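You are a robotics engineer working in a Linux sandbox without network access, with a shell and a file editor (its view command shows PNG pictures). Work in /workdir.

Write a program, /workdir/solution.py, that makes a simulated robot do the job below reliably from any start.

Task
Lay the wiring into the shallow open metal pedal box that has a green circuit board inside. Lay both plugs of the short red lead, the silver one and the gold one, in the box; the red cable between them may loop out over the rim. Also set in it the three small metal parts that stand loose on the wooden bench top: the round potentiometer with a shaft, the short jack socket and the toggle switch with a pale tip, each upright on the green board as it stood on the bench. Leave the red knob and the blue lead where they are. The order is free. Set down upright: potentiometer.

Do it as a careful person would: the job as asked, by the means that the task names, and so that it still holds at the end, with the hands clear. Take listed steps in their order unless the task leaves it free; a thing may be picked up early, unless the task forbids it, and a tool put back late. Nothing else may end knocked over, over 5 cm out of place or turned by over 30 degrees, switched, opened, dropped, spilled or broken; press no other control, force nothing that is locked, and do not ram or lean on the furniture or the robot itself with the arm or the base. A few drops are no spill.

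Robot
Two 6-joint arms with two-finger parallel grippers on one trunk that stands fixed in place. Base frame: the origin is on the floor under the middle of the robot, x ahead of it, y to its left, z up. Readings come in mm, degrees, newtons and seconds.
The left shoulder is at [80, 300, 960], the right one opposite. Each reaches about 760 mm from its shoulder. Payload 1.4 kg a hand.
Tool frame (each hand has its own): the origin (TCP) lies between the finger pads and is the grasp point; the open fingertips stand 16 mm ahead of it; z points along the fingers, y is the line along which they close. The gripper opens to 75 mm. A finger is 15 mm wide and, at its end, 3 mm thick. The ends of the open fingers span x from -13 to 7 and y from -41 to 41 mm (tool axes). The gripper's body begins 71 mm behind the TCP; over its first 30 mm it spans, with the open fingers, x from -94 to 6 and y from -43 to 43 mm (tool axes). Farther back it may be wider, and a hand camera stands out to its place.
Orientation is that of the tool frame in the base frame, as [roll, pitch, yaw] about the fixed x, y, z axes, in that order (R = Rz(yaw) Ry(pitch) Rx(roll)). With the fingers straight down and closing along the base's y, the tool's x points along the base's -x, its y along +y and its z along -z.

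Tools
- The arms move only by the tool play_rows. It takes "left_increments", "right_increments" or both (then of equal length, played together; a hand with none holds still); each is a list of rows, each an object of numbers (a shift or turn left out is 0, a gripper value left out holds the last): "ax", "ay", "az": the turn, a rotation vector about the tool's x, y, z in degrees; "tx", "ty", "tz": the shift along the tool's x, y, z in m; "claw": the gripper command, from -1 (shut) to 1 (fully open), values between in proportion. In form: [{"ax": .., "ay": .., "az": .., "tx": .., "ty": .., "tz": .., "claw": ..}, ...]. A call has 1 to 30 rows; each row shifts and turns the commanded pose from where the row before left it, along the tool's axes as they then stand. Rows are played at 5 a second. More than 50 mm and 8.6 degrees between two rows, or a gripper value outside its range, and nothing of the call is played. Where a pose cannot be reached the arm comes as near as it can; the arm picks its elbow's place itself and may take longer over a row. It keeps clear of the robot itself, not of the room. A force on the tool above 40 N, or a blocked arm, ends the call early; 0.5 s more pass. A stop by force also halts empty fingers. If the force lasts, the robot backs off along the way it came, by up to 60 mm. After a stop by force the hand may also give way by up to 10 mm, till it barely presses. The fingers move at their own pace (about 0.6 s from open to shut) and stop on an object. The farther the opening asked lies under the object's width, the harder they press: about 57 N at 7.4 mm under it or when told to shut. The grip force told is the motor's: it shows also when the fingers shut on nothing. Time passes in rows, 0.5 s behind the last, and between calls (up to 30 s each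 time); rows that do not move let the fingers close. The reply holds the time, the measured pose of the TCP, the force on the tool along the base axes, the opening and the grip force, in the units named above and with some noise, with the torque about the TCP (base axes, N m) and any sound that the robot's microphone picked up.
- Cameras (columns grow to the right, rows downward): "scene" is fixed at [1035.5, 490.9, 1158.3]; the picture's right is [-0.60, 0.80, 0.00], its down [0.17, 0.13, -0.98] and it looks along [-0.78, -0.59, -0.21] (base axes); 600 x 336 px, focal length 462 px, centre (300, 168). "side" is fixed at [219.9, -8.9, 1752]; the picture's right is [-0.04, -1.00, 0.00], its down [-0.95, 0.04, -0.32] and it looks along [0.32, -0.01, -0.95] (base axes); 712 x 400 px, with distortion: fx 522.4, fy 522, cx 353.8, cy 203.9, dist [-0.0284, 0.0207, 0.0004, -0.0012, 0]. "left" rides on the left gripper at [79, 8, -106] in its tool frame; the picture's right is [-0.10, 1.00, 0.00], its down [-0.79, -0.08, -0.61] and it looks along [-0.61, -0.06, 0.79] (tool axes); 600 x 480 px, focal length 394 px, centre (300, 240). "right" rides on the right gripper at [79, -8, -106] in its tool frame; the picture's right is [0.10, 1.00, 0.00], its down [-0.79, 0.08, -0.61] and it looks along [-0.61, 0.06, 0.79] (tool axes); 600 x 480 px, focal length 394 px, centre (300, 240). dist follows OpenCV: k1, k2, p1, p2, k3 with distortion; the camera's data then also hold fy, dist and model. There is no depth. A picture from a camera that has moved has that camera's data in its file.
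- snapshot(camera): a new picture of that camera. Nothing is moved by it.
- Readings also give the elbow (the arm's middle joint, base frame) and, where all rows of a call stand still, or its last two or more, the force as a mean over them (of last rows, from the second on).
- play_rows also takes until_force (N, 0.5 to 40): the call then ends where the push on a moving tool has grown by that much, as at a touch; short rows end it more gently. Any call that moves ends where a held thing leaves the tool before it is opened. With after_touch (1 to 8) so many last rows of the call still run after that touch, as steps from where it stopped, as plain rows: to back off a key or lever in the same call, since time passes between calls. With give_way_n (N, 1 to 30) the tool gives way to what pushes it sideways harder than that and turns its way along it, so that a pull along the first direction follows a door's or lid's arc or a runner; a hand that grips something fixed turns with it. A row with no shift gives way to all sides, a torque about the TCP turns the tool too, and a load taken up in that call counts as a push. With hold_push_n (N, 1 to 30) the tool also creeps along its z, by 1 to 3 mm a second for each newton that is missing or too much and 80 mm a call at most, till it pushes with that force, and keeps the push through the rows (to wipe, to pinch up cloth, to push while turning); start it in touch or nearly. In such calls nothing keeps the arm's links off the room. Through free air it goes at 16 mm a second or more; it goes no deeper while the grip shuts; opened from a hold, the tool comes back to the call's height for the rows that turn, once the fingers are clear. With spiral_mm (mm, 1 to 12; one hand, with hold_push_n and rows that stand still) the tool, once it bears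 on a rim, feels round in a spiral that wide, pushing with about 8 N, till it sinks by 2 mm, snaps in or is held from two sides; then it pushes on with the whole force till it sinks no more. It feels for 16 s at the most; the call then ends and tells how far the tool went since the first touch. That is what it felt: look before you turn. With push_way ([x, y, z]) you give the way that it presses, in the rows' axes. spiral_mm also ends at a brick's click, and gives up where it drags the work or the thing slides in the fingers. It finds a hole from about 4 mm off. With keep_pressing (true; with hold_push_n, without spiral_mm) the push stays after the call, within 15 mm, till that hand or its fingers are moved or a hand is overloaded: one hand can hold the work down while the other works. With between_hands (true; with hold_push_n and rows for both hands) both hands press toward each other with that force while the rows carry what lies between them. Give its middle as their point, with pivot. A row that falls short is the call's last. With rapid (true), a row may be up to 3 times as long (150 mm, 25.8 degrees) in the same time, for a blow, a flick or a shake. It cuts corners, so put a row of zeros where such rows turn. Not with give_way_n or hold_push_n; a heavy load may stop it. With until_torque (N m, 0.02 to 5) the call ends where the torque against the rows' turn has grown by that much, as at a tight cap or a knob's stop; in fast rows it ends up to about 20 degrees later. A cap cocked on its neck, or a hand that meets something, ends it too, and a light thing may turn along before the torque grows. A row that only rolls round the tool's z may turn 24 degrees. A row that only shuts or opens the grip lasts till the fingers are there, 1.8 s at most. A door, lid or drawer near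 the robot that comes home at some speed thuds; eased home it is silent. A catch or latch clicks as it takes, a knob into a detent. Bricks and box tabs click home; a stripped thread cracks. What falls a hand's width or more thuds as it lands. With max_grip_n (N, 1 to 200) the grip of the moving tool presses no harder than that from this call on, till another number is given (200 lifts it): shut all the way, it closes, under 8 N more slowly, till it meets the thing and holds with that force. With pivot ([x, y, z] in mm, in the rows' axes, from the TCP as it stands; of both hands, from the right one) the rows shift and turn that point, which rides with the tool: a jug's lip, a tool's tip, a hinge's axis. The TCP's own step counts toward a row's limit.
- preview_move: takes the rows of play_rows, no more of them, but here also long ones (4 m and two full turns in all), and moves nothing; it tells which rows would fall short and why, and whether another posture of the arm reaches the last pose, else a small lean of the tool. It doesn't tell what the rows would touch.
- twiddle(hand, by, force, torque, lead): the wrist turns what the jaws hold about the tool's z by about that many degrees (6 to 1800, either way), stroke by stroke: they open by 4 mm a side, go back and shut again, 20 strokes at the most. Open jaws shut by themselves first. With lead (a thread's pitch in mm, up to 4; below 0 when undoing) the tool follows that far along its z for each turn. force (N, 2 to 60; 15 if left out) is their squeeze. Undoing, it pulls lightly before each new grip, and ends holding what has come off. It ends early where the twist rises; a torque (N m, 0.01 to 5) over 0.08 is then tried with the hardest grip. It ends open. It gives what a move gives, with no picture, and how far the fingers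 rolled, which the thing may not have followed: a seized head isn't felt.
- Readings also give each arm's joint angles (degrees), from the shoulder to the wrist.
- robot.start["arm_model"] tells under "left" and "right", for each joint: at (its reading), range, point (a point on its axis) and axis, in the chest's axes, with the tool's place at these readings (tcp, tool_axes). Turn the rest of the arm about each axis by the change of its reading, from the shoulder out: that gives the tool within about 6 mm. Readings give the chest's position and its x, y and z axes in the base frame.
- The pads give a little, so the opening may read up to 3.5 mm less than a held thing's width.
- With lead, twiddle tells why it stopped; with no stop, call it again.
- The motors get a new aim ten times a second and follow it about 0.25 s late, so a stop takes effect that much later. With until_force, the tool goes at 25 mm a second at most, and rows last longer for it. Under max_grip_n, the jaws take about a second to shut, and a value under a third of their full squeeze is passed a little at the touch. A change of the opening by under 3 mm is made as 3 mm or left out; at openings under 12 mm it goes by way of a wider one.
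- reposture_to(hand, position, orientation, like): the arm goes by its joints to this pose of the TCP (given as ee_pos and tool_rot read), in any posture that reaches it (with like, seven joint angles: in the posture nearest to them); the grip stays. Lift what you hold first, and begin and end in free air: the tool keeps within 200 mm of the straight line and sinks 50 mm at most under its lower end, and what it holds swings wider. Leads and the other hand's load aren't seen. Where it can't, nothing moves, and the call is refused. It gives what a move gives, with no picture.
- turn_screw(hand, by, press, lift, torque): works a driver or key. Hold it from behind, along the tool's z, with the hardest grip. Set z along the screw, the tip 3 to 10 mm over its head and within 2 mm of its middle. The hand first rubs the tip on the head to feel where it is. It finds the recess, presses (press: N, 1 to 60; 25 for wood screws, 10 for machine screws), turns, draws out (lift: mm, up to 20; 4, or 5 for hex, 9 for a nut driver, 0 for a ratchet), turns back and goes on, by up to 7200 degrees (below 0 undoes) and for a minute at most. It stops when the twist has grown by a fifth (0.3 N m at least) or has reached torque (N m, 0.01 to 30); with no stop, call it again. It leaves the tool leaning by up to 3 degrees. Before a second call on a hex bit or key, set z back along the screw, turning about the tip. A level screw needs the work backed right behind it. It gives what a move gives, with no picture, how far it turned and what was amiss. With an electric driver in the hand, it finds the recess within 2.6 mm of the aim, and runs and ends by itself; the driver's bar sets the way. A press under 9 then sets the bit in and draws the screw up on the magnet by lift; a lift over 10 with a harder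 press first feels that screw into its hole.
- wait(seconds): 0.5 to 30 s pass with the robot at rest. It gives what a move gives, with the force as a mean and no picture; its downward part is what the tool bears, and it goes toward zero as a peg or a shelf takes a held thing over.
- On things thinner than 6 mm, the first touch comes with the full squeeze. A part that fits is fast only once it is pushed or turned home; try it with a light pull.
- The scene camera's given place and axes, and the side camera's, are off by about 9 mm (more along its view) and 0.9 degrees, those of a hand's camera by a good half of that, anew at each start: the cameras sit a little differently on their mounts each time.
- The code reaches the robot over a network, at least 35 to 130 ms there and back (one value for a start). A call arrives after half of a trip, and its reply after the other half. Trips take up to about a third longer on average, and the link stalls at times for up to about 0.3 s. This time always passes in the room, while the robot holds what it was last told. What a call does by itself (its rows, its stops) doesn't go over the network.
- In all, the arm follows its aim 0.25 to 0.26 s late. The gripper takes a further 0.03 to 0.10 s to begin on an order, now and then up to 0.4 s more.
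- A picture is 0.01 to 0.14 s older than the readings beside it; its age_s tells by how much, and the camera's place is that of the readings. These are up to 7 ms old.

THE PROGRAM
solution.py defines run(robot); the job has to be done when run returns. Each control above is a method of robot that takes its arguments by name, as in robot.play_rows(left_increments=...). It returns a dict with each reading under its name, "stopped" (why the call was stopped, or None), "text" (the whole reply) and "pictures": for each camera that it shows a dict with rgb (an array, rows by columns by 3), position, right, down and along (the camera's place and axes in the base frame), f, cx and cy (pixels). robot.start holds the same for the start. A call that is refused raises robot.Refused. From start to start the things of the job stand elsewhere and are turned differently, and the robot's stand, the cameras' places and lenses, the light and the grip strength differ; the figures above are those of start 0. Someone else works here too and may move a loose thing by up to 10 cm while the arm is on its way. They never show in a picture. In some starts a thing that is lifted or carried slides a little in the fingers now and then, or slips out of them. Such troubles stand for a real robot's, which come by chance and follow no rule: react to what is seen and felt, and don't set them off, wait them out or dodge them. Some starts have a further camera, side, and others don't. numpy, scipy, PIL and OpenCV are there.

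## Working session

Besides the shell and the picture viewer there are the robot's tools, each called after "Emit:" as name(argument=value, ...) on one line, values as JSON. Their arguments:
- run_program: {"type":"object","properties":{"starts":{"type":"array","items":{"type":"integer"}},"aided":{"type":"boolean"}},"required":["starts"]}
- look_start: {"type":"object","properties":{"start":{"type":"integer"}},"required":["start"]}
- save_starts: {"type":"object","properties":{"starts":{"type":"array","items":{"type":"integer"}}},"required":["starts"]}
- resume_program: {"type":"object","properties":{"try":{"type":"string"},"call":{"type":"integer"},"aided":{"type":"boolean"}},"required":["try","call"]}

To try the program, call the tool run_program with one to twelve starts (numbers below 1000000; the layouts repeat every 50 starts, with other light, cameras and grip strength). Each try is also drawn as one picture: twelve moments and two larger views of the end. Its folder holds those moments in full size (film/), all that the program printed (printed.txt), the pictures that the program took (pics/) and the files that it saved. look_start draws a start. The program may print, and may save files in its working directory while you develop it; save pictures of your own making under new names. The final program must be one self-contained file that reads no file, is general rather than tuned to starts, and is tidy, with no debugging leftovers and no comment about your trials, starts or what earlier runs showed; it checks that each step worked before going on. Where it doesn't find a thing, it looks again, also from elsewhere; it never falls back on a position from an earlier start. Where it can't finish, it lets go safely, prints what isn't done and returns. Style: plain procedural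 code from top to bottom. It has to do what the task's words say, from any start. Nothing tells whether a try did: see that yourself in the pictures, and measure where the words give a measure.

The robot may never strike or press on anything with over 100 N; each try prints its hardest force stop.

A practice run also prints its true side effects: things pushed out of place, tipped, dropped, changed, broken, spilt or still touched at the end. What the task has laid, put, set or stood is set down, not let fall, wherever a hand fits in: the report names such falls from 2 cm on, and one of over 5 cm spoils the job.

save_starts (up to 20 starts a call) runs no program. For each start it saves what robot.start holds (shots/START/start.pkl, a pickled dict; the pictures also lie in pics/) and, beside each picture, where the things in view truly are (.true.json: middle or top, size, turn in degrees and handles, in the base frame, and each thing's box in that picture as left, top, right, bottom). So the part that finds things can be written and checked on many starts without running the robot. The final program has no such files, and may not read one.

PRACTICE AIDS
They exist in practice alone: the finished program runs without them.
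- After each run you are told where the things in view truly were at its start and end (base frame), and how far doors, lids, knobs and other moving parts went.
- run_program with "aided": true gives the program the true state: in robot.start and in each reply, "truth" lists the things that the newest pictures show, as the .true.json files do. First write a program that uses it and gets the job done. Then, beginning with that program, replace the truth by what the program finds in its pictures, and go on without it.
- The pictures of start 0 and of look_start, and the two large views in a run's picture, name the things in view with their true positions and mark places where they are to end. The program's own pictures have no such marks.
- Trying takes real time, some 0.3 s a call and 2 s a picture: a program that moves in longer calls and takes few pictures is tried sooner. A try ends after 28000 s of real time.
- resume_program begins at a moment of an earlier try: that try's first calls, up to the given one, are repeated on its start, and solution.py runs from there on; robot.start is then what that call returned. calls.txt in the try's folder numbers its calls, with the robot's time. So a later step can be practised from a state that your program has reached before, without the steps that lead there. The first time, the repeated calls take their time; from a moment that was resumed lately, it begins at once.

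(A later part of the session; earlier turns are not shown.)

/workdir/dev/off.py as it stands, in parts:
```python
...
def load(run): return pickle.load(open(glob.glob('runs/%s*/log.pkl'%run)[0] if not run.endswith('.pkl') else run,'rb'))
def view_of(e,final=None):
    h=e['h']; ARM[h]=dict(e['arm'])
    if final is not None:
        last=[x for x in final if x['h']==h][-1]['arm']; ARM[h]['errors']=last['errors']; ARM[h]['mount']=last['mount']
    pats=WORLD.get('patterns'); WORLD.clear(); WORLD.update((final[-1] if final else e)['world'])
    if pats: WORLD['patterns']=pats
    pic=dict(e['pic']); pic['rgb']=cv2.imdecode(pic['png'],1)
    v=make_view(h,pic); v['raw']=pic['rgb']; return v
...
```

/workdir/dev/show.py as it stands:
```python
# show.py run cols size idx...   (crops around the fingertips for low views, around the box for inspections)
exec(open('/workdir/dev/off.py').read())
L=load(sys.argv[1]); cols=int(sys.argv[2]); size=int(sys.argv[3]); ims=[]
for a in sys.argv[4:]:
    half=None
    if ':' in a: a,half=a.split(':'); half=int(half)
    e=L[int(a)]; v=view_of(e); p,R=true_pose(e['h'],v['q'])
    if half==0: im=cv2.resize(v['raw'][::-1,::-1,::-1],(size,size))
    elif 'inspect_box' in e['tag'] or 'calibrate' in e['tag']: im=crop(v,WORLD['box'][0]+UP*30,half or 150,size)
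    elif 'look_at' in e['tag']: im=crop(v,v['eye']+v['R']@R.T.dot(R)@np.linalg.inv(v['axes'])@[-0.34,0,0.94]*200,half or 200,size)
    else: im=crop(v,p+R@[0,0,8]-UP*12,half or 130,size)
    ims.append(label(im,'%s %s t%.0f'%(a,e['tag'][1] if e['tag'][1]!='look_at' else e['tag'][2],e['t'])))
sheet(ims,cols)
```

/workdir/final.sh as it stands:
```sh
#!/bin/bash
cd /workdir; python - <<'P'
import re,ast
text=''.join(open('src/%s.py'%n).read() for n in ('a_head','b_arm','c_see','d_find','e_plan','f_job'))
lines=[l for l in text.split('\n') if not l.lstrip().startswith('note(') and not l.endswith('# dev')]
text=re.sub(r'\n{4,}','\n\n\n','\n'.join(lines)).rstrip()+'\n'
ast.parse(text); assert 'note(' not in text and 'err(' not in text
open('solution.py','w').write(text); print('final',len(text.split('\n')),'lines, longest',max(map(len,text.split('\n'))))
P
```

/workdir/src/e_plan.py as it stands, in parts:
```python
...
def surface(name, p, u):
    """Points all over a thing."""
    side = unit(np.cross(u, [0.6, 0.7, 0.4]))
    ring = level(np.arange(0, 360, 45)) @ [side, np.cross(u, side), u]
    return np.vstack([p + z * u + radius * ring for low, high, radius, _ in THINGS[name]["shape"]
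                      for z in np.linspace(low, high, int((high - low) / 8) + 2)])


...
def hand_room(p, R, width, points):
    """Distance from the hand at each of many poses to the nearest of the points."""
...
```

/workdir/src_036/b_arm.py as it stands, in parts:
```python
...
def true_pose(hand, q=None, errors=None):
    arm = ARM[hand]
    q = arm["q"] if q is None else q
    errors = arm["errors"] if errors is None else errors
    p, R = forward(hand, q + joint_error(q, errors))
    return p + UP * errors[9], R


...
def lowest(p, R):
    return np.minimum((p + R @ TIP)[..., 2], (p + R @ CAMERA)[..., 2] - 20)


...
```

View /workdir/m.png

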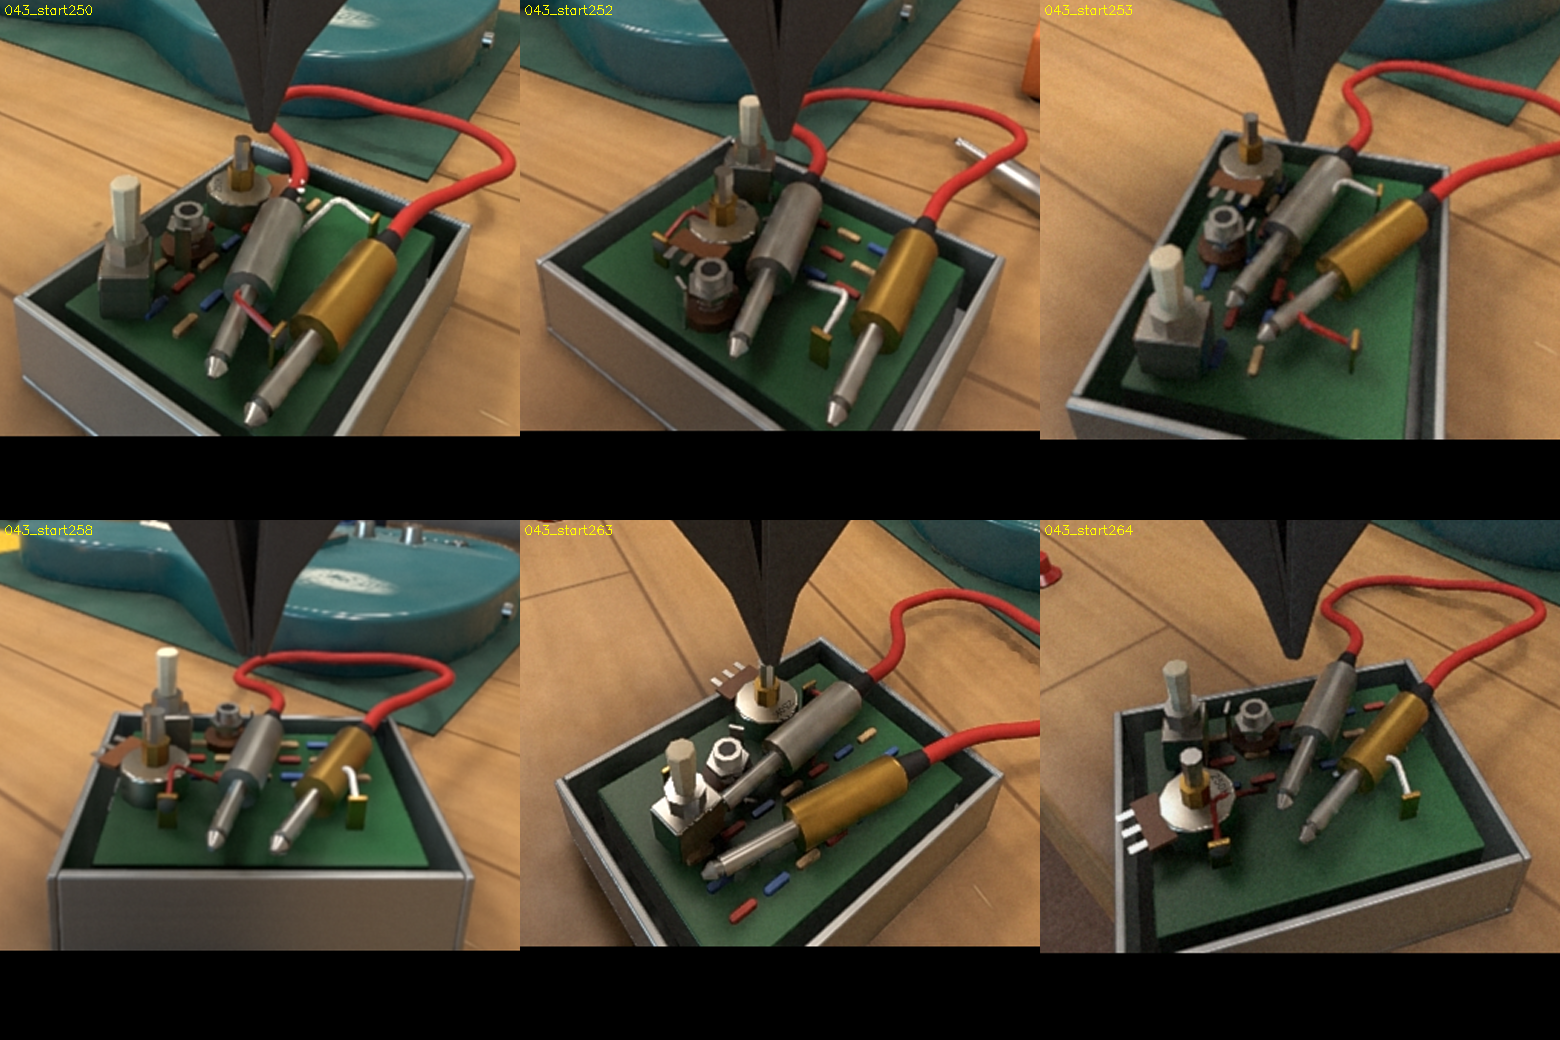

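```bash
cd /workdir && sed -n '/\[19\] ===== pot/,/===== gold/p' runs/043_start263/notes.txt | cut -c1-160; python dev/show.py 043_start263 4 400 25 29 30 31 32 33 35 37
```

```text
[19] ===== potentiometer 125.2 76
[20] locate potentiometer 0 [497.4 143.1 859.6] [0. 0. 1.] 0.62 | err [-4.1  2.4 -0.4] tilt 0 yaw -153.0
[20] layout 4.9 [505.5 -22.9 887.5] 0
[20] grasp potentiometer tilt 36 36 az -20 w 28 lean 0 cost 0.0
[21] track potentiometer [ 2.2  0.2 -0.9] 0.53 | err [-1.8  2.6 -1.4] tilt 0 yaw -153.0
[21] at grasp [ 0.1  1.2 -0.4]
[22] track potentiometer [-1.  -0.4  0. ] 0.58 | err [-2.9  2.2 -1.4] tilt 0 yaw -153.0
[22] closed 5.0 [14.5 -0.  32.9]
[23] load potentiometer 1 [0.2 0.1 0.5] [-0.  0.  1.] 1 0.58 5.0 | err [-1.   0.6 -0.6] tilt 2 yaw -142.0
[23] box 50 True [-2.2  0.9  0.5] [ 0.5 -0.1 -0. ]
[23] release potentiometer tilt 36 az -8 miss 1
[23] touched [-0.2  0.6  0.7]
[24] load potentiometer 1 [0.2 0.1 0.2] [-0.  0.  1.] 1 0.49 5.0 | err [ 2.   0.9 -0.6] tilt 1 yaw -141.0
[24]    truth | err [ 0.1  0.3 -0.5] tilt 1 yaw -141.0
[24] opened 0.1
[25] box 61 True [ 2.1 -0.4 -0.4] [-0.  -0.1  0. ]
[25] inspect jack 0 [-0.1  0.1 -0.1] 0.74 | err [ 0.3  0.  -0.5] tilt 0 yaw -43.0
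[25] inspect potentiometer 0 [-0.2 -0.2  0.1] 0.54 | err [-0.1  0.2 -0.4] tilt 0 yaw -141.0
[25] ===== toggle 170.0 103
[26] locate toggle 0 [634.1 139.  858.8] [0. 0. 1.] 0.67 | err [-2.3  2.9 -1.2] tilt 0 yaw 43.0
[26] layout 4.9 [462.6 -52.9 887.5] 0
[26] grasp toggle tilt 36 40 az -16 w 29.5 lean 0 cost 0.52
[27] track toggle [-0.   0.1  0.9] 0.64 | err [-2.3  3.  -0.3] tilt 0 yaw 43.0
[27] at grasp [ 0.1 -0.   0.6]
[28] track toggle [ 1.1 -2.6 -0.9] 0.6 | err [-1.2  0.4 -1.2] tilt 0 yaw 43.0
[28] closed 6.4 [19.2  0.  34.1]
[29] load toggle 1 [ 0.8 -0.   1.1] [-0. -0.  1.] 1 0.26 6.4 | err [ 0.5 -2.6 -0.5] tilt 2 yaw 22.0
[29] box 34 True [-4.6  2.   3.2] [-1.3  0.9 -1.9]
[30] load toggle 1 [-0.8  0.4 -0.4] [ 0. -0.  1.] 3 0.26 6.4 | err [ 6.9 -4.3 -0.1] tilt 3 yaw 18.0
[30] box 38 False [3.3 0.4 2.7] [-0.9  0.3  0.6]
[30] release toggle tilt 46 az -45 miss 1
[30] touched [ 0.2 -0.   1.6]
[31] load toggle 1 [ 0.4 -0.1 -0.1] [-0. -0.  1.] 1 0.32 6.4 | err [ 2.8 -5.6 -0.8] tilt 5 yaw 19.0
[31]    truth | err [-1.7 -3.2 -1.5] tilt 5 yaw 19.0
[31] opened 0.1
[32] box 45 True [ 1.8 -2.4 -0.6] [ 0.1 -0.1  1.4]
[32] inspect jack 0 [ 0.2 -0.1 -0.3] 0.74 | err [ 0.5 -0.1 -0.8] tilt 0 yaw -43.0
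[32] inspect potentiometer 0 None 0 
[32] inspect toggle 0 [ 3.3  2.6 -0.3] 0.67 | err [-0.3  0.4 -0.8] tilt 0 yaw 18.0
[33] box 47 True [-1.8 -0.6  0.8] [-0.1 -0.2 -0.3]
[33] inspect potentiometer 25 None 0 
[34] box 41 True [1.5 1.4 0.1] [-2.3  0.1 -0.7]
[34] inspect potentiometer -25 None 0 
[35] box 55 True [-1.9 -2.5  0.7] [-0.1 -0.   0.6]
[35] inspect potentiometer 0 None 0 
[35] ===== potentiometer 236.4 147
[36] box 46 True [ 1.6  2.4 -0.6] [0.1 0.1 0.4]
[36] locate potentiometer 0 [520.4 -48.3 887.1] [0. 0. 1.] 0.37 | err [-0.6  0.7 -0.9] tilt 0 yaw -145.0
[37] box 43 True [-1.  -1.  -0.1] [ 0.1 -0.2 -0.2]
[37] locate potentiometer 25 [520.5 -49.8 887.2] [0. 0. 1.] 0.52 | err [ 0.4  0.2 -0.8] tilt 0 yaw -145.0
[37] layout 3.5 [504.5 -22.7 887.5] 0
[37] grasp potentiometer tilt 36 38 az -49 w 28 lean 0 cost 0.73
[38] track potentiometer [1.7 0.2 1.7] 0.56 | err [2.1 0.4 1. ] tilt 0 yaw -145.0
[38] at grasp [ 1.4 -1.   0.9]
[39] track potentiometer [-1.2  0.1 -1. ] 0.62 | err [0.9 0.6 0. ] tilt 0 yaw -145.0
[39] closed 5.0 [15.1  0.  32.6]
[40] load potentiometer 1 [ 0.4 -0.4  0.7] [-0.  0.  1.] 2 0.53 5.0 | err [ 1.7 -1.4  0.4] tilt 2 yaw -159.0
[40] box 33 True [ 1.4 -1.4  0.4] [-0.6 -0.2 -0.1]
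[40] release potentiometer tilt 38 az -64 miss 2
[40] touched [-0.1 -0.6  0.6]
[41] load potentiometer 1 [0.2 0.1 0.2] [-0.  0.  1.] 3 0.57 5.0 | err [-1.6 -1.  -0.5] tilt 1 yaw -160.0
[41]    truth | err [-3.6  0.3 -0.5] tilt 1 yaw -160.0
[41] opened 0.1
[42] box 54 True [-1.3 -0.1 -0.3] [ 0.  -0.2  0. ]
[42] inspect jack 0 [-0.1 -0.   0.2] 0.75 | err [ 0.5 -0.1 -0.6] tilt 0 yaw -43.0
[42] inspect toggle 0 [ 0.3 -0.3 -0.1] 0.67 | err [ 0.  0. -1.] tilt 0 yaw 18.0
[42] inspect potentiometer 0 [ 4.1 -0.  -0.3] 0.54 | err [ 0.4  0.3 -0.8] tilt 0 yaw -160.0
[42] ===== silver plug 289.4 180
[43] survey [ 499.2 -220.5  860. ] gold plug [ 476.3 -244.5  866.7] 0.68 | err [-1.  -0.2  0.1] tilt 90 yaw 90.0
[44] locate gold plug 0 [ 477.6 -247.2  864.6] [ 1. -0. -0.] 0.68 | err [ 0.3 -2.7 -2.2] tilt 90 yaw 90.0
[44] survey [ 499.2 -220.5  860. ] silver plug [ 478.3 -184.2  864.2] 0.59 | err [ 0.7  0.2 -2.7] tilt 90 yaw -90.0
[45] locate silver plug 0 [ 477.7 -184.   864.7] [ 1. -0.  0.] 0.61 | err [ 0.1  0.5 -2.4] tilt 90 yaw -90.0
[45] grip silver plug {2: 0.6, -7: 3.4, -14: 5.5, 11: 3.4, -36: 12.3}
[45] layout 1.5 [528.3 -50.2 896. ] 14
[45] grasp silver plug tilt 42 42 az -1 w 37 lean 0 cost 0.65
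[46] track silver plug [-0.8 -0.6  3.4] 0.42 | err [-0.7 -0.2  1.2] tilt 90 yaw -90.0
[46] at grasp [-0.8 -0.1 -1. ]
[47] track silver plug [-1.7 -1.1 -0.2] 0.4 | err [-2.3 -1.3  1.1] tilt 90 yaw -90.0
[47] closed 14.0 [ 4.4 -0.   9.8]
[48] load silver plug 1 [ 1.7  0.1 -0.1] [1.  0.2 0. ] 1 0.38 14.0 | err [-3.   0.2  2.2] tilt 87 yaw -86.0
[48] box 29 True [-1.5  1.5  2.6] [ 0.3 -0.2  0.4]
[48] release silver plug tilt 47 az 37 miss 1
[48] touched [2.1 1.4 4.2]
[49] load silver plug 1 [-0.   0.2  0.1] [ 1.   0.2 -0. ] 0 0.35 14.0 | err [-1.2 -2.5  1.6] tilt 90 yaw -78.0
[49]    truth | err [-2.5 -3.5 -3. ] tilt 90 yaw -78.0
[49] opened -0.2
[50] box 51 True [-0.4 -0.8  0.6] [0.  0.3 0.1]
[50] inspect jack 0 [ 0.4 -0.4  0.1] 0.25 | err [ 0.8 -0.5 -0.5] tilt 0 yaw -43.0
[50] inspect toggle 0 [0.2 0.5 0. ] 0.48 | err [ 0.2  0.5 -0.9] tilt 0 yaw 18.0
[50] inspect potentiometer 0 [0.1 0.3 0.1] 0.61 | err [ 0.5  0.6 -0.7] tilt 0 yaw -160.0
[50] inspect silver plug 0 [ 5.1  9.6 -0.1] 0.59 | err [ 2.5  1.1 -2.2] tilt 99 yaw 5.0
[51] box 48 True [ 0.6 -1.5  2. ] [0.8 0.3 0. ]
[51] inspect jack 25 [ 1.   1.5 -0.2] 0.51 | err [ 1.5  1.4 -0.8] tilt 0 yaw -43.0
[51] ===== gold plug 345.0 216
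```

View /workdir/m.png

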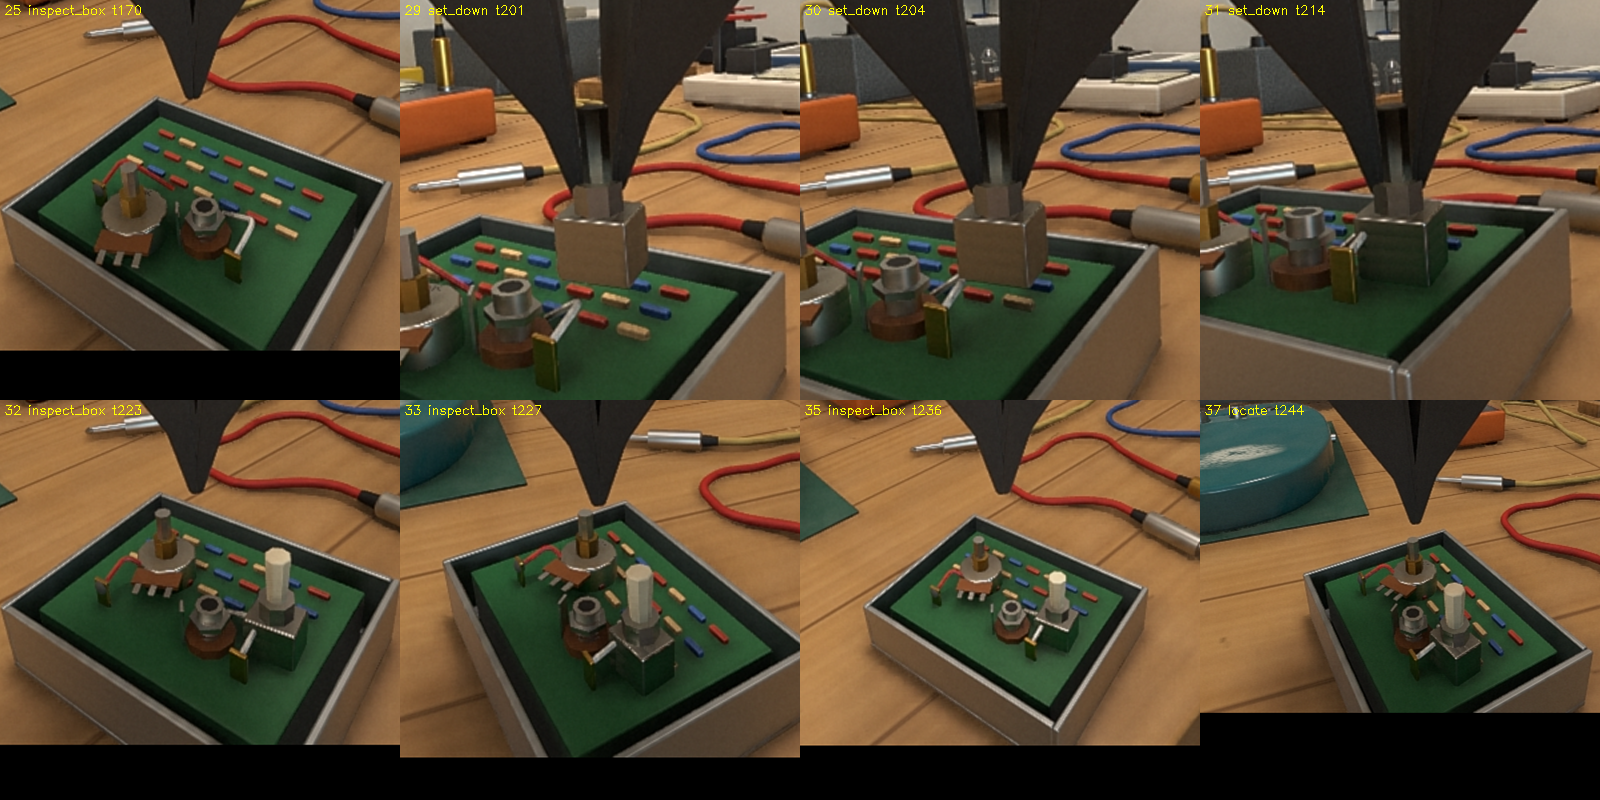

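```bash
cd /workdir && cat > dev/t55.py <<'P'
exec(open('/workdir/dev/off.py').read())
run='043_start263'; L=load(run); P=pickle.load(open('runs/%s/plays.pkl'%run,'rb'))
for i in (25,29,30,31,32): print(i,L[i]['n'],[(t['centre'],t['yaw'],t.get('tilt')) for t in L[i]['truth'] if t['name']=='potentiometer'])
view_of(L[31]); pts=surface('potentiometer',*L[31]['seen']['potentiometer'])
for pl in P:
    if L[30]['n']<=pl['n']<=L[32]['n']:
        qs=np.vstack([pl['q0'],pl['cmd'],pl['q1']]); ps,Rs=map(np.array,zip(*[true_pose('left',q) for q in qs]))
        print(pl['n'],pl['who'],'w',pl['width'],'min room %.0f'%hand_room(ps,Rs,max(pl['width'],20),pts).min(),'lowest',lowest(ps,Rs).min().round())
P
python dev/t55.py
```

```text
25 103 [([501.0, -25.0, 903.0], -141.0, 0)]
29 121 [([501.0, -25.0, 903.0], -141.0, 0)]
30 124 [([501.0, -25.0, 903.0], -141.0, 0)]
31 132 [([501.0, -25.0, 903.0], -141.0, 0)]
32 138 [([517.0, -52.0, 903.0], -145.0, 0)]
125 ['run_through', 'glide', 'set_down'] w 6.4 min room 24 lowest 918.0
126 ['nudge', 'settle', 'set_down'] w 6.4 min room 23 lowest 917.0
127 ['run_through', 'glide', 'set_down'] w 6.4 min room 23 lowest 907.0
128 ['nudge', 'touch_down', 'set_down'] w 6.4 min room 23 lowest 904.0
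129 ['nudge', 'touch_down', 'set_down'] w 6.4 min room 24 lowest 902.0
130 ['nudge', 'touch_down', 'set_down'] w 6.4 min room 24 lowest 900.0
133 ['ease', 'set_fingers', 'let_go'] w 6.4 min room 24 lowest 902.0
134 ['set_fingers', 'let_go', 'set_down'] w 18.5 min room 24 lowest 907.0
135 ['run_through', 'glide', 'rise'] w 18.5 min room 24 lowest 911.0
136 ['run_through', 'travel', 'look_at'] w 0.0 min room 22 lowest 942.0
```

```bash
cd /workdir && cp -r src src_043 && ./final.sh && python -m pyflakes solution.py 2>&1 | head; grep -n "#" solution.py | grep -v "^.*# ------" | cut -c1-140; grep -n -i "truth\|open(\|pickle\|dev\b" solution.py; python - <<'P'
import ast,re
t=open('/workdir/solution.py').read()
names=[n.name for n in ast.parse(t).body if isinstance(n,(ast.FunctionDef,ast.ClassDef))]+[x.id for n in ast.parse(t).body if isinstance(n,ast.Assign) for x in n.targets]
print([n for n in names if len(re.findall(r'\b'+n+r'\b',t))<2])
P
```

```text
final 1318 lines, longest 120
python3.13: No module named pyflakes
20:# The box in its own frame: half length, half width and height.
27:# Each thing is a stack of cylinders (from, to, radius, colour) along its axis; its pose is
28:# (origin, axis). Cues are places on the axis whose colour gives it away. It is gripped at
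29:# `grip` on the axis, where it is `width` thick, and needs `room` beside a plug's fingers.
53:# How much farther from the camera than it is a part appears in the fingers.
56:# Places along a plug, on its barrel or its pin, where it may be gripped, and how thick it is there.
59:# The hand in its tool frame: fingertip corner, middle and end of the pads, camera.
65:# How far a joint trails its command when it turns backward and forward.
68:ARM = {}                                # each arm's model, readings, command and load
69:WORLD = {}                              # the box's pose and the patterns it is found by
70:SEEN = {}                               # where each thing was last seen
71:GOAL = {}                               # where each thing is to go
72:GRIPS = {name: [] for name in THINGS}   # the grips tried on each thing
73:PLACED = []                             # the things that are known to be in the box
[]
```

Emit:
run_program(starts=[33,34,35,36,37,38])

```text
start 33: the program ran to its end; ended at 291 s after 177 calls; force stops 0; side effects: none; picture: runs/044_start33/film.png
truly, at the start (base frame, mm): red lead silver plug middle [463.0, -235.0, 867.0], turned -90.0 degrees; open pedal chassis middle [566.0, -73.0, 880.0], turned 142.0 degrees; red lead gold plug middle [463.0, -295.0, 867.0], turned 90.0 degrees; potentiometer middle [488.0, 106.0, 875.0], turned 14.0 degrees; spare jack middle [628.0, 26.0, 868.0], turned -43.0 degrees; spare toggle middle [460.0, 60.0, 880.0], turned -10.0 degrees; blue lead silver plug middle [463.0, -375.0, 867.0], turned -90.0 degrees; spare knob middle [470.0, 180.0, 867.0], turned 90.0 degrees; blue lead gold plug middle [463.0, -435.0, 867.0], turned 90.0 degrees; red lead middle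 [575.0, -259.0, 864.0]; blue lead middle [575.0, -399.0, 864.0]; rechargeable battery middle [500.0, -555.0, 889.0], turned -90.0 degrees; guitar lead silver plug middle [681.0, -207.0, 867.0], turned 151.0 degrees; rechargeable battery middle [500.0, -585.0, 889.0], turned -90.0 degrees; battery holder middle [500.0, -600.0, 871.0], turned -90.0 degrees; rechargeable battery middle [500.0, -615.0, 889.0], turned -90.0 degrees
truly, at the end (base frame, mm): red lead silver plug middle [576.0, -81.0, 896.0], turned 84.0 degrees; open pedal chassis middle [566.0, -73.0, 880.0], turned 142.0 degrees; red lead gold plug middle [564.0, -103.0, 895.0], turned 66.0 degrees; potentiometer middle [583.0, -57.0, 903.0], turned 4.0 degrees; spare jack middle [525.0, -67.0, 896.0], turned -56.0 degrees; spare toggle middle [554.0, -59.0, 908.0], turned -14.0 degrees; blue lead silver plug middle [463.0, -375.0, 867.0], turned -90.0 degrees; blue lead gold plug middle [463.0, -435.0, 867.0], turned 90.0 degrees; spare knob middle [470.0, 180.0, 867.0], turned 90.0 degrees; rechargeable battery middle [500.0, -555.0, 889.0], turned -90.0 degrees; blue lead middle [575.0, -399.0, 864.0]; rechargeable battery middle [500.0, -585.0, 889.0], turned -90.0 degrees; battery holder middle [500.0, -600.0, 871.0], turned -90.0 degrees; rechargeable battery middle [500.0, -615.0, 889.0], turned -90.0 degrees; rechargeable battery middle [500.0, -645.0, 889.0], turned -90.0 degrees; guitar lead silver plug middle [681.0, -206.0, 868.0], turned 150.0 degrees
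truly, parts that move: tuner power switch turns from -12 (shut) to 12 (open) degrees: -12 at the start, -12 to -12 on the way, -12 at the end; guitar volume knob turns from 0 (shut) to 300 (open) degrees: 300 at the start, 300 to 300 on the way, 300 at the end; guitar tone knob turns from 0 (shut) to 300 (open) degrees: 300 at the start, 300 to 300 on the way, 300 at the end
The jack is in the box.
The potentiometer is in the box.
The toggle is in the box.
The silver plug is in the box.
The gold plug is in the box.

start 34: the program ran to its end; ended at 356 s after 215 calls; force stops 0; side effects: none; picture: runs/044_start34/film.png
truly, at the start (base frame, mm): red lead silver plug middle [463.0, -235.0, 867.0], turned -90.0 degrees; open pedal chassis middle [504.0, -120.0, 880.0], turned -64.0 degrees; red lead gold plug middle [463.0, -295.0, 867.0], turned 90.0 degrees; potentiometer middle [504.0, -15.0, 875.0], turned -64.0 degrees; spare jack middle [506.0, 180.0, 868.0], turned 105.0 degrees; spare toggle middle [584.0, 85.0, 880.0], turned 72.0 degrees; blue lead silver plug middle [463.0, -375.0, 867.0], turned -90.0 degrees; spare knob middle [470.0, 180.0, 867.0], turned 90.0 degrees; blue lead gold plug middle [463.0, -435.0, 867.0], turned 90.0 degrees; red lead middle [575.0, -259.0, 864.0]; blue lead middle [575.0, -399.0, 864.0]; rechargeable battery middle [500.0, -555.0, 889.0], turned -90.0 degrees; guitar lead silver plug middle [681.0, -207.0, 867.0], turned 151.0 degrees; rechargeable battery middle [500.0, -585.0, 889.0], turned -90.0 degrees; battery holder middle [500.0, -600.0, 871.0], turned -90.0 degrees; rechargeable battery middle [500.0, -615.0, 889.0], turned -90.0 degrees
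truly, at the end (base frame, mm): red lead silver plug middle [512.0, -116.0, 898.0], turned 89.0 degrees; open pedal chassis middle [504.0, -120.0, 880.0], turned -64.0 degrees; red lead gold plug middle [517.0, -145.0, 896.0], turned 90.0 degrees; potentiometer middle [488.0, -95.0, 903.0], turned -54.0 degrees; spare jack middle [520.0, -98.0, 896.0], turned 116.0 degrees; spare toggle middle [511.0, -75.0, 908.0], turned 61.0 degrees; blue lead silver plug middle [463.0, -375.0, 867.0], turned -90.0 degrees; blue lead gold plug middle [463.0, -435.0, 867.0], turned 90.0 degrees; spare knob middle [470.0, 180.0, 867.0], turned 90.0 degrees; rechargeable battery middle [500.0, -555.0, 889.0], turned -90.0 degrees; blue lead middle [575.0, -399.0, 864.0]; rechargeable battery middle [500.0, -585.0, 889.0], turned -90.0 degrees; battery holder middle [500.0, -600.0, 871.0], turned -90.0 degrees; rechargeable battery middle [500.0, -615.0, 889.0], turned -90.0 degrees; rechargeable battery middle [500.0, -645.0, 889.0], turned -90.0 degrees; guitar lead silver plug middle [681.0, -207.0, 867.0], turned 151.0 degrees
truly, parts that move: tuner power switch turns from -12 (shut) to 12 (open) degrees: -12 at the start, -12 to -12 on the way, -12 at the end
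Trouble: the fingers got no proper hold of the jack
The jack is in the box.
The potentiometer is in the box.
The toggle is in the box.
The silver plug is in the box.
The gold plug is in the box.

start 35: the program ran to its end; ended at 309 s after 188 calls; force stops 0; side effects: none; picture: runs/044_start35/film.png
truly, at the start (base frame, mm): red lead silver plug middle [463.0, -235.0, 867.0], turned -90.0 degrees; open pedal chassis middle [518.0, -115.0, 880.0], turned 150.0 degrees; red lead gold plug middle [463.0, -295.0, 867.0], turned 90.0 degrees; potentiometer middle [449.0, 64.0, 875.0], turned -124.0 degrees; spare jack middle [473.0, 218.0, 868.0], turned -30.0 degrees; spare toggle middle [480.0, 115.0, 880.0], turned 45.0 degrees; blue lead silver plug middle [463.0, -375.0, 867.0], turned -90.0 degrees; spare knob middle [470.0, 180.0, 867.0], turned 90.0 degrees; blue lead gold plug middle [463.0, -435.0, 867.0], turned 90.0 degrees; red lead middle [575.0, -259.0, 864.0]; blue lead middle [575.0, -399.0, 864.0]; rechargeable battery middle [500.0, -555.0, 889.0], turned -90.0 degrees; guitar lead silver plug middle [681.0, -207.0, 867.0], turned 151.0 degrees; rechargeable battery middle [500.0, -585.0, 889.0], turned -90.0 degrees; battery holder middle [500.0, -600.0, 871.0], turned -90.0 degrees; rechargeable battery middle [500.0, -615.0, 889.0], turned -90.0 degrees
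truly, at the end (base frame, mm): red lead silver plug middle [526.0, -119.0, 896.0], turned 93.0 degrees; open pedal chassis middle [518.0, -115.0, 880.0], turned 150.0 degrees; red lead gold plug middle [517.0, -141.0, 896.0], turned 54.0 degrees; potentiometer middle [510.0, -100.0, 903.0], turned -134.0 degrees; spare jack middle [538.0, -98.0, 896.0], turned -39.0 degrees; spare toggle middle [482.0, -111.0, 908.0], turned 25.0 degrees; blue lead silver plug middle [463.0, -375.0, 867.0], turned -90.0 degrees; blue lead gold plug middle [463.0, -435.0, 867.0], turned 90.0 degrees; spare knob middle [470.0, 180.0, 867.0], turned 90.0 degrees; rechargeable battery middle [500.0, -555.0, 889.0], turned -90.0 degrees; blue lead middle [575.0, -399.0, 864.0]; rechargeable battery middle [500.0, -585.0, 889.0], turned -90.0 degrees; battery holder middle [500.0, -600.0, 871.0], turned -90.0 degrees; rechargeable battery middle [500.0, -615.0, 889.0], turned -90.0 degrees; rechargeable battery middle [500.0, -645.0, 889.0], turned -90.0 degrees; red lead middle [629.0, -146.0, 887.0]
truly, parts that move: tuner power switch turns from -12 (shut) to 12 (open) degrees: -12 at the start, -12 to -12 on the way, -12 at the end
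The jack is in the box.
The potentiometer is in the box.
The toggle is in the box.
The silver plug is in the box.
The gold plug is in the box.

start 36: the program ran to its end; ended at 350 s after 203 calls; force stops 0; side effects: none; picture: runs/044_start36/film.png
truly, at the start (base frame, mm): red lead silver plug middle [463.0, -235.0, 867.0], turned -90.0 degrees; open pedal chassis middle [510.0, -134.0, 880.0], turned -175.0 degrees; red lead gold plug middle [463.0, -295.0, 867.0], turned 90.0 degrees; potentiometer middle [465.0, 63.0, 875.0], turned 87.0 degrees; spare jack middle [461.0, 233.0, 868.0], turned 98.0 degrees; spare toggle middle [636.0, 88.0, 880.0], turned -100.0 degrees; blue lead silver plug middle [463.0, -375.0, 867.0], turned -90.0 degrees; spare knob middle [470.0, 180.0, 867.0], turned 90.0 degrees; blue lead gold plug middle [463.0, -435.0, 867.0], turned 90.0 degrees; red lead middle [575.0, -259.0, 864.0]; blue lead middle [575.0, -399.0, 864.0]; rechargeable battery middle [500.0, -555.0, 889.0], turned -90.0 degrees; guitar lead silver plug middle [681.0, -207.0, 867.0], turned 151.0 degrees; rechargeable battery middle [500.0, -585.0, 889.0], turned -90.0 degrees; battery holder middle [500.0, -600.0, 871.0], turned -90.0 degrees; rechargeable battery middle [500.0, -615.0, 889.0], turned -90.0 degrees
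truly, at the end (base frame, mm): red lead silver plug middle [523.0, -127.0, 895.0], turned 110.0 degrees; open pedal chassis middle [510.0, -134.0, 880.0], turned -175.0 degrees; red lead gold plug middle [522.0, -155.0, 896.0], turned 78.0 degrees; potentiometer middle [518.0, -109.0, 903.0], turned 58.0 degrees; spare jack middle [494.0, -121.0, 896.0], turned 63.0 degrees; spare toggle middle [468.0, -134.0, 908.0], turned -115.0 degrees; blue lead silver plug middle [463.0, -375.0, 867.0], turned -90.0 degrees; blue lead gold plug middle [463.0, -435.0, 867.0], turned 90.0 degrees; rechargeable battery middle [500.0, -555.0, 889.0], turned -90.0 degrees; spare knob middle [470.0, 180.0, 867.0], turned 90.0 degrees; blue lead middle [575.0, -399.0, 864.0]; rechargeable battery middle [500.0, -585.0, 889.0], turned -90.0 degrees; battery holder middle [500.0, -600.0, 871.0], turned -90.0 degrees; rechargeable battery middle [500.0, -615.0, 889.0], turned -90.0 degrees; rechargeable battery middle [500.0, -645.0, 889.0], turned -90.0 degrees; guitar lead silver plug middle [681.0, -207.0, 868.0], turned 150.0 degrees
truly, parts that move: tuner power switch turns from -12 (shut) to 12 (open) degrees: -12 at the start, -12 to -12 on the way, -12 at the end; guitar volume knob turns from 0 (shut) to 300 (open) degrees: 300 at the start, 300 to 300 on the way, 300 at the end; guitar tone knob turns from 0 (shut) to 300 (open) degrees: 300 at the start, 300 to 300 on the way, 300 at the end
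The jack is in the box.
The potentiometer is in the box.
The toggle is in the box.
The silver plug is in the box.
The gold plug is in the box.

start 37: the program ran to its end; ended at 341 s after 195 calls; force stops 0; side effects: none; picture: runs/044_start37/film.png
truly, at the start (base frame, mm): red lead silver plug middle [463.0, -135.0, 867.0], turned -90.0 degrees; open pedal chassis middle [572.0, 46.0, 880.0], turned 150.0 degrees; red lead gold plug middle [463.0, -195.0, 867.0], turned 90.0 degrees; potentiometer middle [421.0, 210.0, 875.0], turned 157.0 degrees; spare jack middle [494.0, 208.0, 868.0], turned 31.0 degrees; spare toggle middle [536.0, 281.0, 880.0], turned 130.0 degrees; spare knob middle [470.0, 280.0, 867.0], turned 90.0 degrees; blue lead silver plug middle [463.0, -275.0, 867.0], turned -90.0 degrees; blue lead gold plug middle [463.0, -335.0, 867.0], turned 90.0 degrees; blue lead middle [575.0, -299.0, 864.0]; rechargeable battery middle [500.0, -455.0, 889.0], turned -90.0 degrees; battery holder middle [500.0, -500.0, 871.0], turned -90.0 degrees; red lead middle [575.0, -159.0, 864.0]; rechargeable battery middle [500.0, -515.0, 889.0], turned -90.0 degrees; battery tester middle [680.0, -450.0, 901.0], turned -90.0 degrees; guitar lead silver plug middle [681.0, -107.0, 867.0], turned 151.0 degrees
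truly, at the end (base frame, mm): red lead silver plug middle [564.0, 48.0, 895.0], turned -108.0 degrees; open pedal chassis middle [572.0, 46.0, 880.0], turned 150.0 degrees; red lead gold plug middle [564.0, 29.0, 896.0], turned -119.0 degrees; potentiometer middle [590.0, 64.0, 903.0], turned 145.0 degrees; spare jack middle [561.0, 66.0, 896.0], turned -2.0 degrees; spare toggle middle [533.0, 70.0, 908.0], turned 85.0 degrees; blue lead gold plug middle [463.0, -335.0, 867.0], turned 90.0 degrees; blue lead silver plug middle [463.0, -275.0, 867.0], turned -90.0 degrees; spare knob middle [470.0, 280.0, 867.0], turned 90.0 degrees; rechargeable battery middle [500.0, -455.0, 889.0], turned -90.0 degrees; rechargeable battery middle [500.0, -485.0, 889.0], turned -90.0 degrees; rechargeable battery middle [500.0, -515.0, 889.0], turned -90.0 degrees; battery holder middle [500.0, -500.0, 871.0], turned -90.0 degrees; rechargeable battery middle [500.0, -545.0, 889.0], turned -90.0 degrees; blue lead middle [575.0, -299.0, 864.0]; guitar pickup middle [490.0, -670.0, 869.0], turned -100.0 degrees
truly, parts that move: tuner power switch turns from -12 (shut) to 12 (open) degrees: -12 at the start, -12 to -12 on the way, -12 at the end; guitar volume knob turns from 0 (shut) to 300 (open) degrees: 300 at the start, 300 to 300 on the way, 300 at the end; battery tester contact arm turns from 0 (shut) to 110 (open) degrees: -0 at the start, -0 to -0 on the way, -0 at the end; guitar tone knob turns from 0 (shut) to 300 (open) degrees: 300 at the start, 300 to 300 on the way, 300 at the end
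The jack is in the box.
The potentiometer is in the box.
The toggle is in the box.
The silver plug is in the box.
The gold plug is in the box.

start 38: the program ran to its end; ended at 316 s after 193 calls; force stops 0; side effects: none; picture: runs/044_start38/film.png
truly, at the start (base frame, mm): red lead silver plug middle [413.0, -235.0, 867.0], turned -90.0 degrees; open pedal chassis middle [417.0, -47.0, 880.0], turned -8.0 degrees; red lead gold plug middle [414.0, -298.0, 867.0], turned 92.0 degrees; potentiometer middle [367.0, 85.0, 875.0], turned 109.0 degrees; spare jack middle [378.0, 177.0, 868.0], turned -21.0 degrees; spare toggle middle [581.0, 106.0, 880.0], turned 145.0 degrees; blue lead silver plug middle [413.0, -375.0, 867.0], turned -90.0 degrees; spare knob middle [420.0, 180.0, 867.0], turned 90.0 degrees; blue lead gold plug middle [413.0, -435.0, 867.0], turned 90.0 degrees; red lead middle [526.0, -259.0, 864.0]; blue lead middle [525.0, -399.0, 864.0]; guitar lead silver plug middle [631.0, -207.0, 867.0], turned 151.0 degrees; rechargeable battery middle [450.0, -555.0, 889.0], turned -90.0 degrees; rechargeable battery middle [450.0, -585.0, 889.0], turned -90.0 degrees; battery holder middle [450.0, -600.0, 871.0], turned -90.0 degrees; rechargeable battery middle [450.0, -615.0, 889.0], turned -90.0 degrees
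truly, at the end (base frame, mm): red lead silver plug middle [424.0, -38.0, 895.0], turned 75.0 degrees; open pedal chassis middle [418.0, -46.0, 880.0], turned -7.0 degrees; red lead gold plug middle [402.0, -63.0, 896.0], turned 58.0 degrees; potentiometer middle [384.0, -20.0, 903.0], turned 99.0 degrees; spare jack middle [458.0, -27.0, 896.0], turned -39.0 degrees; spare toggle middle [414.0, -19.0, 908.0], turned 131.0 degrees; blue lead silver plug middle [413.0, -375.0, 867.0], turned -90.0 degrees; blue lead gold plug middle [413.0, -435.0, 867.0], turned 90.0 degrees; blue lead middle [525.0, -399.0, 864.0]; rechargeable battery middle [450.0, -555.0, 889.0], turned -90.0 degrees; spare knob middle [420.0, 180.0, 867.0], turned 90.0 degrees; rechargeable battery middle [450.0, -585.0, 889.0], turned -90.0 degrees; battery holder middle [450.0, -600.0, 871.0], turned -90.0 degrees; rechargeable battery middle [450.0, -615.0, 889.0], turned -90.0 degrees; rechargeable battery middle [450.0, -645.0, 889.0], turned -90.0 degrees; red lead middle [514.0, -94.0, 887.0]
truly, parts that move: tuner power switch turns from -12 (shut) to 12 (open) degrees: -12 at the start, -12 to -12 on the way, -12 at the end; fuzz footswitch slides from 0 (shut) to 3 (open) mm: -0 at the start, -0 to -0 on the way, -0 at the end; guitar volume knob turns from 0 (shut) to 300 (open) degrees: 300 at the start, 300 to 300 on the way, 300 at the end; guitar tone knob turns from 0 (shut) to 300 (open) degrees: 300 at the start, 300 to 300 on the way, 300 at the end
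The jack is in the box.
The potentiometer is in the box.
The toggle is in the box.
The silver plug is in the box.
The gold plug is in the box.
```

```bash
cd /workdir && cat > dev/last.py <<'P'
import sys,glob,cv2,numpy as np
ims=[]
for pre in sys.argv[1:]:
  for d in sorted(glob.glob('/workdir/runs/%s*'%pre)):
    f=sorted(glob.glob(d+'/pics/*.png'))[-1]
    im=cv2.imread(f)[::-1,::-1][140:480,130:470]; im=cv2.resize(im,(520,520),interpolation=cv2.INTER_CUBIC).copy(); cv2.putText(im,d.split('/')[-1]+' '+f.split('/')[-1],(4,14),0,.5,(0,255,255),1); ims.append(im)
while len(ims)%3: ims.append(ims[0]*0)
cv2.imwrite('/workdir/m.png',np.vstack([np.hstack(ims[i:i+3]) for i in range(0,len(ims),3)]))
P
python dev/last.py 044; ls runs/044_start33 runs/044_start33/film
```

```text
runs/044_start33:
calls.txt
film
film.png
pics
printed.txt
solution.py

runs/044_start33/film:
00_0s.png
01_18s.png
02_41s.png
03_62s.png
04_81s.png
05_97s.png
06_118s.png
07_145s.png
08_174s.png
09_210s.png
10_253s.png
11_291s.png
```

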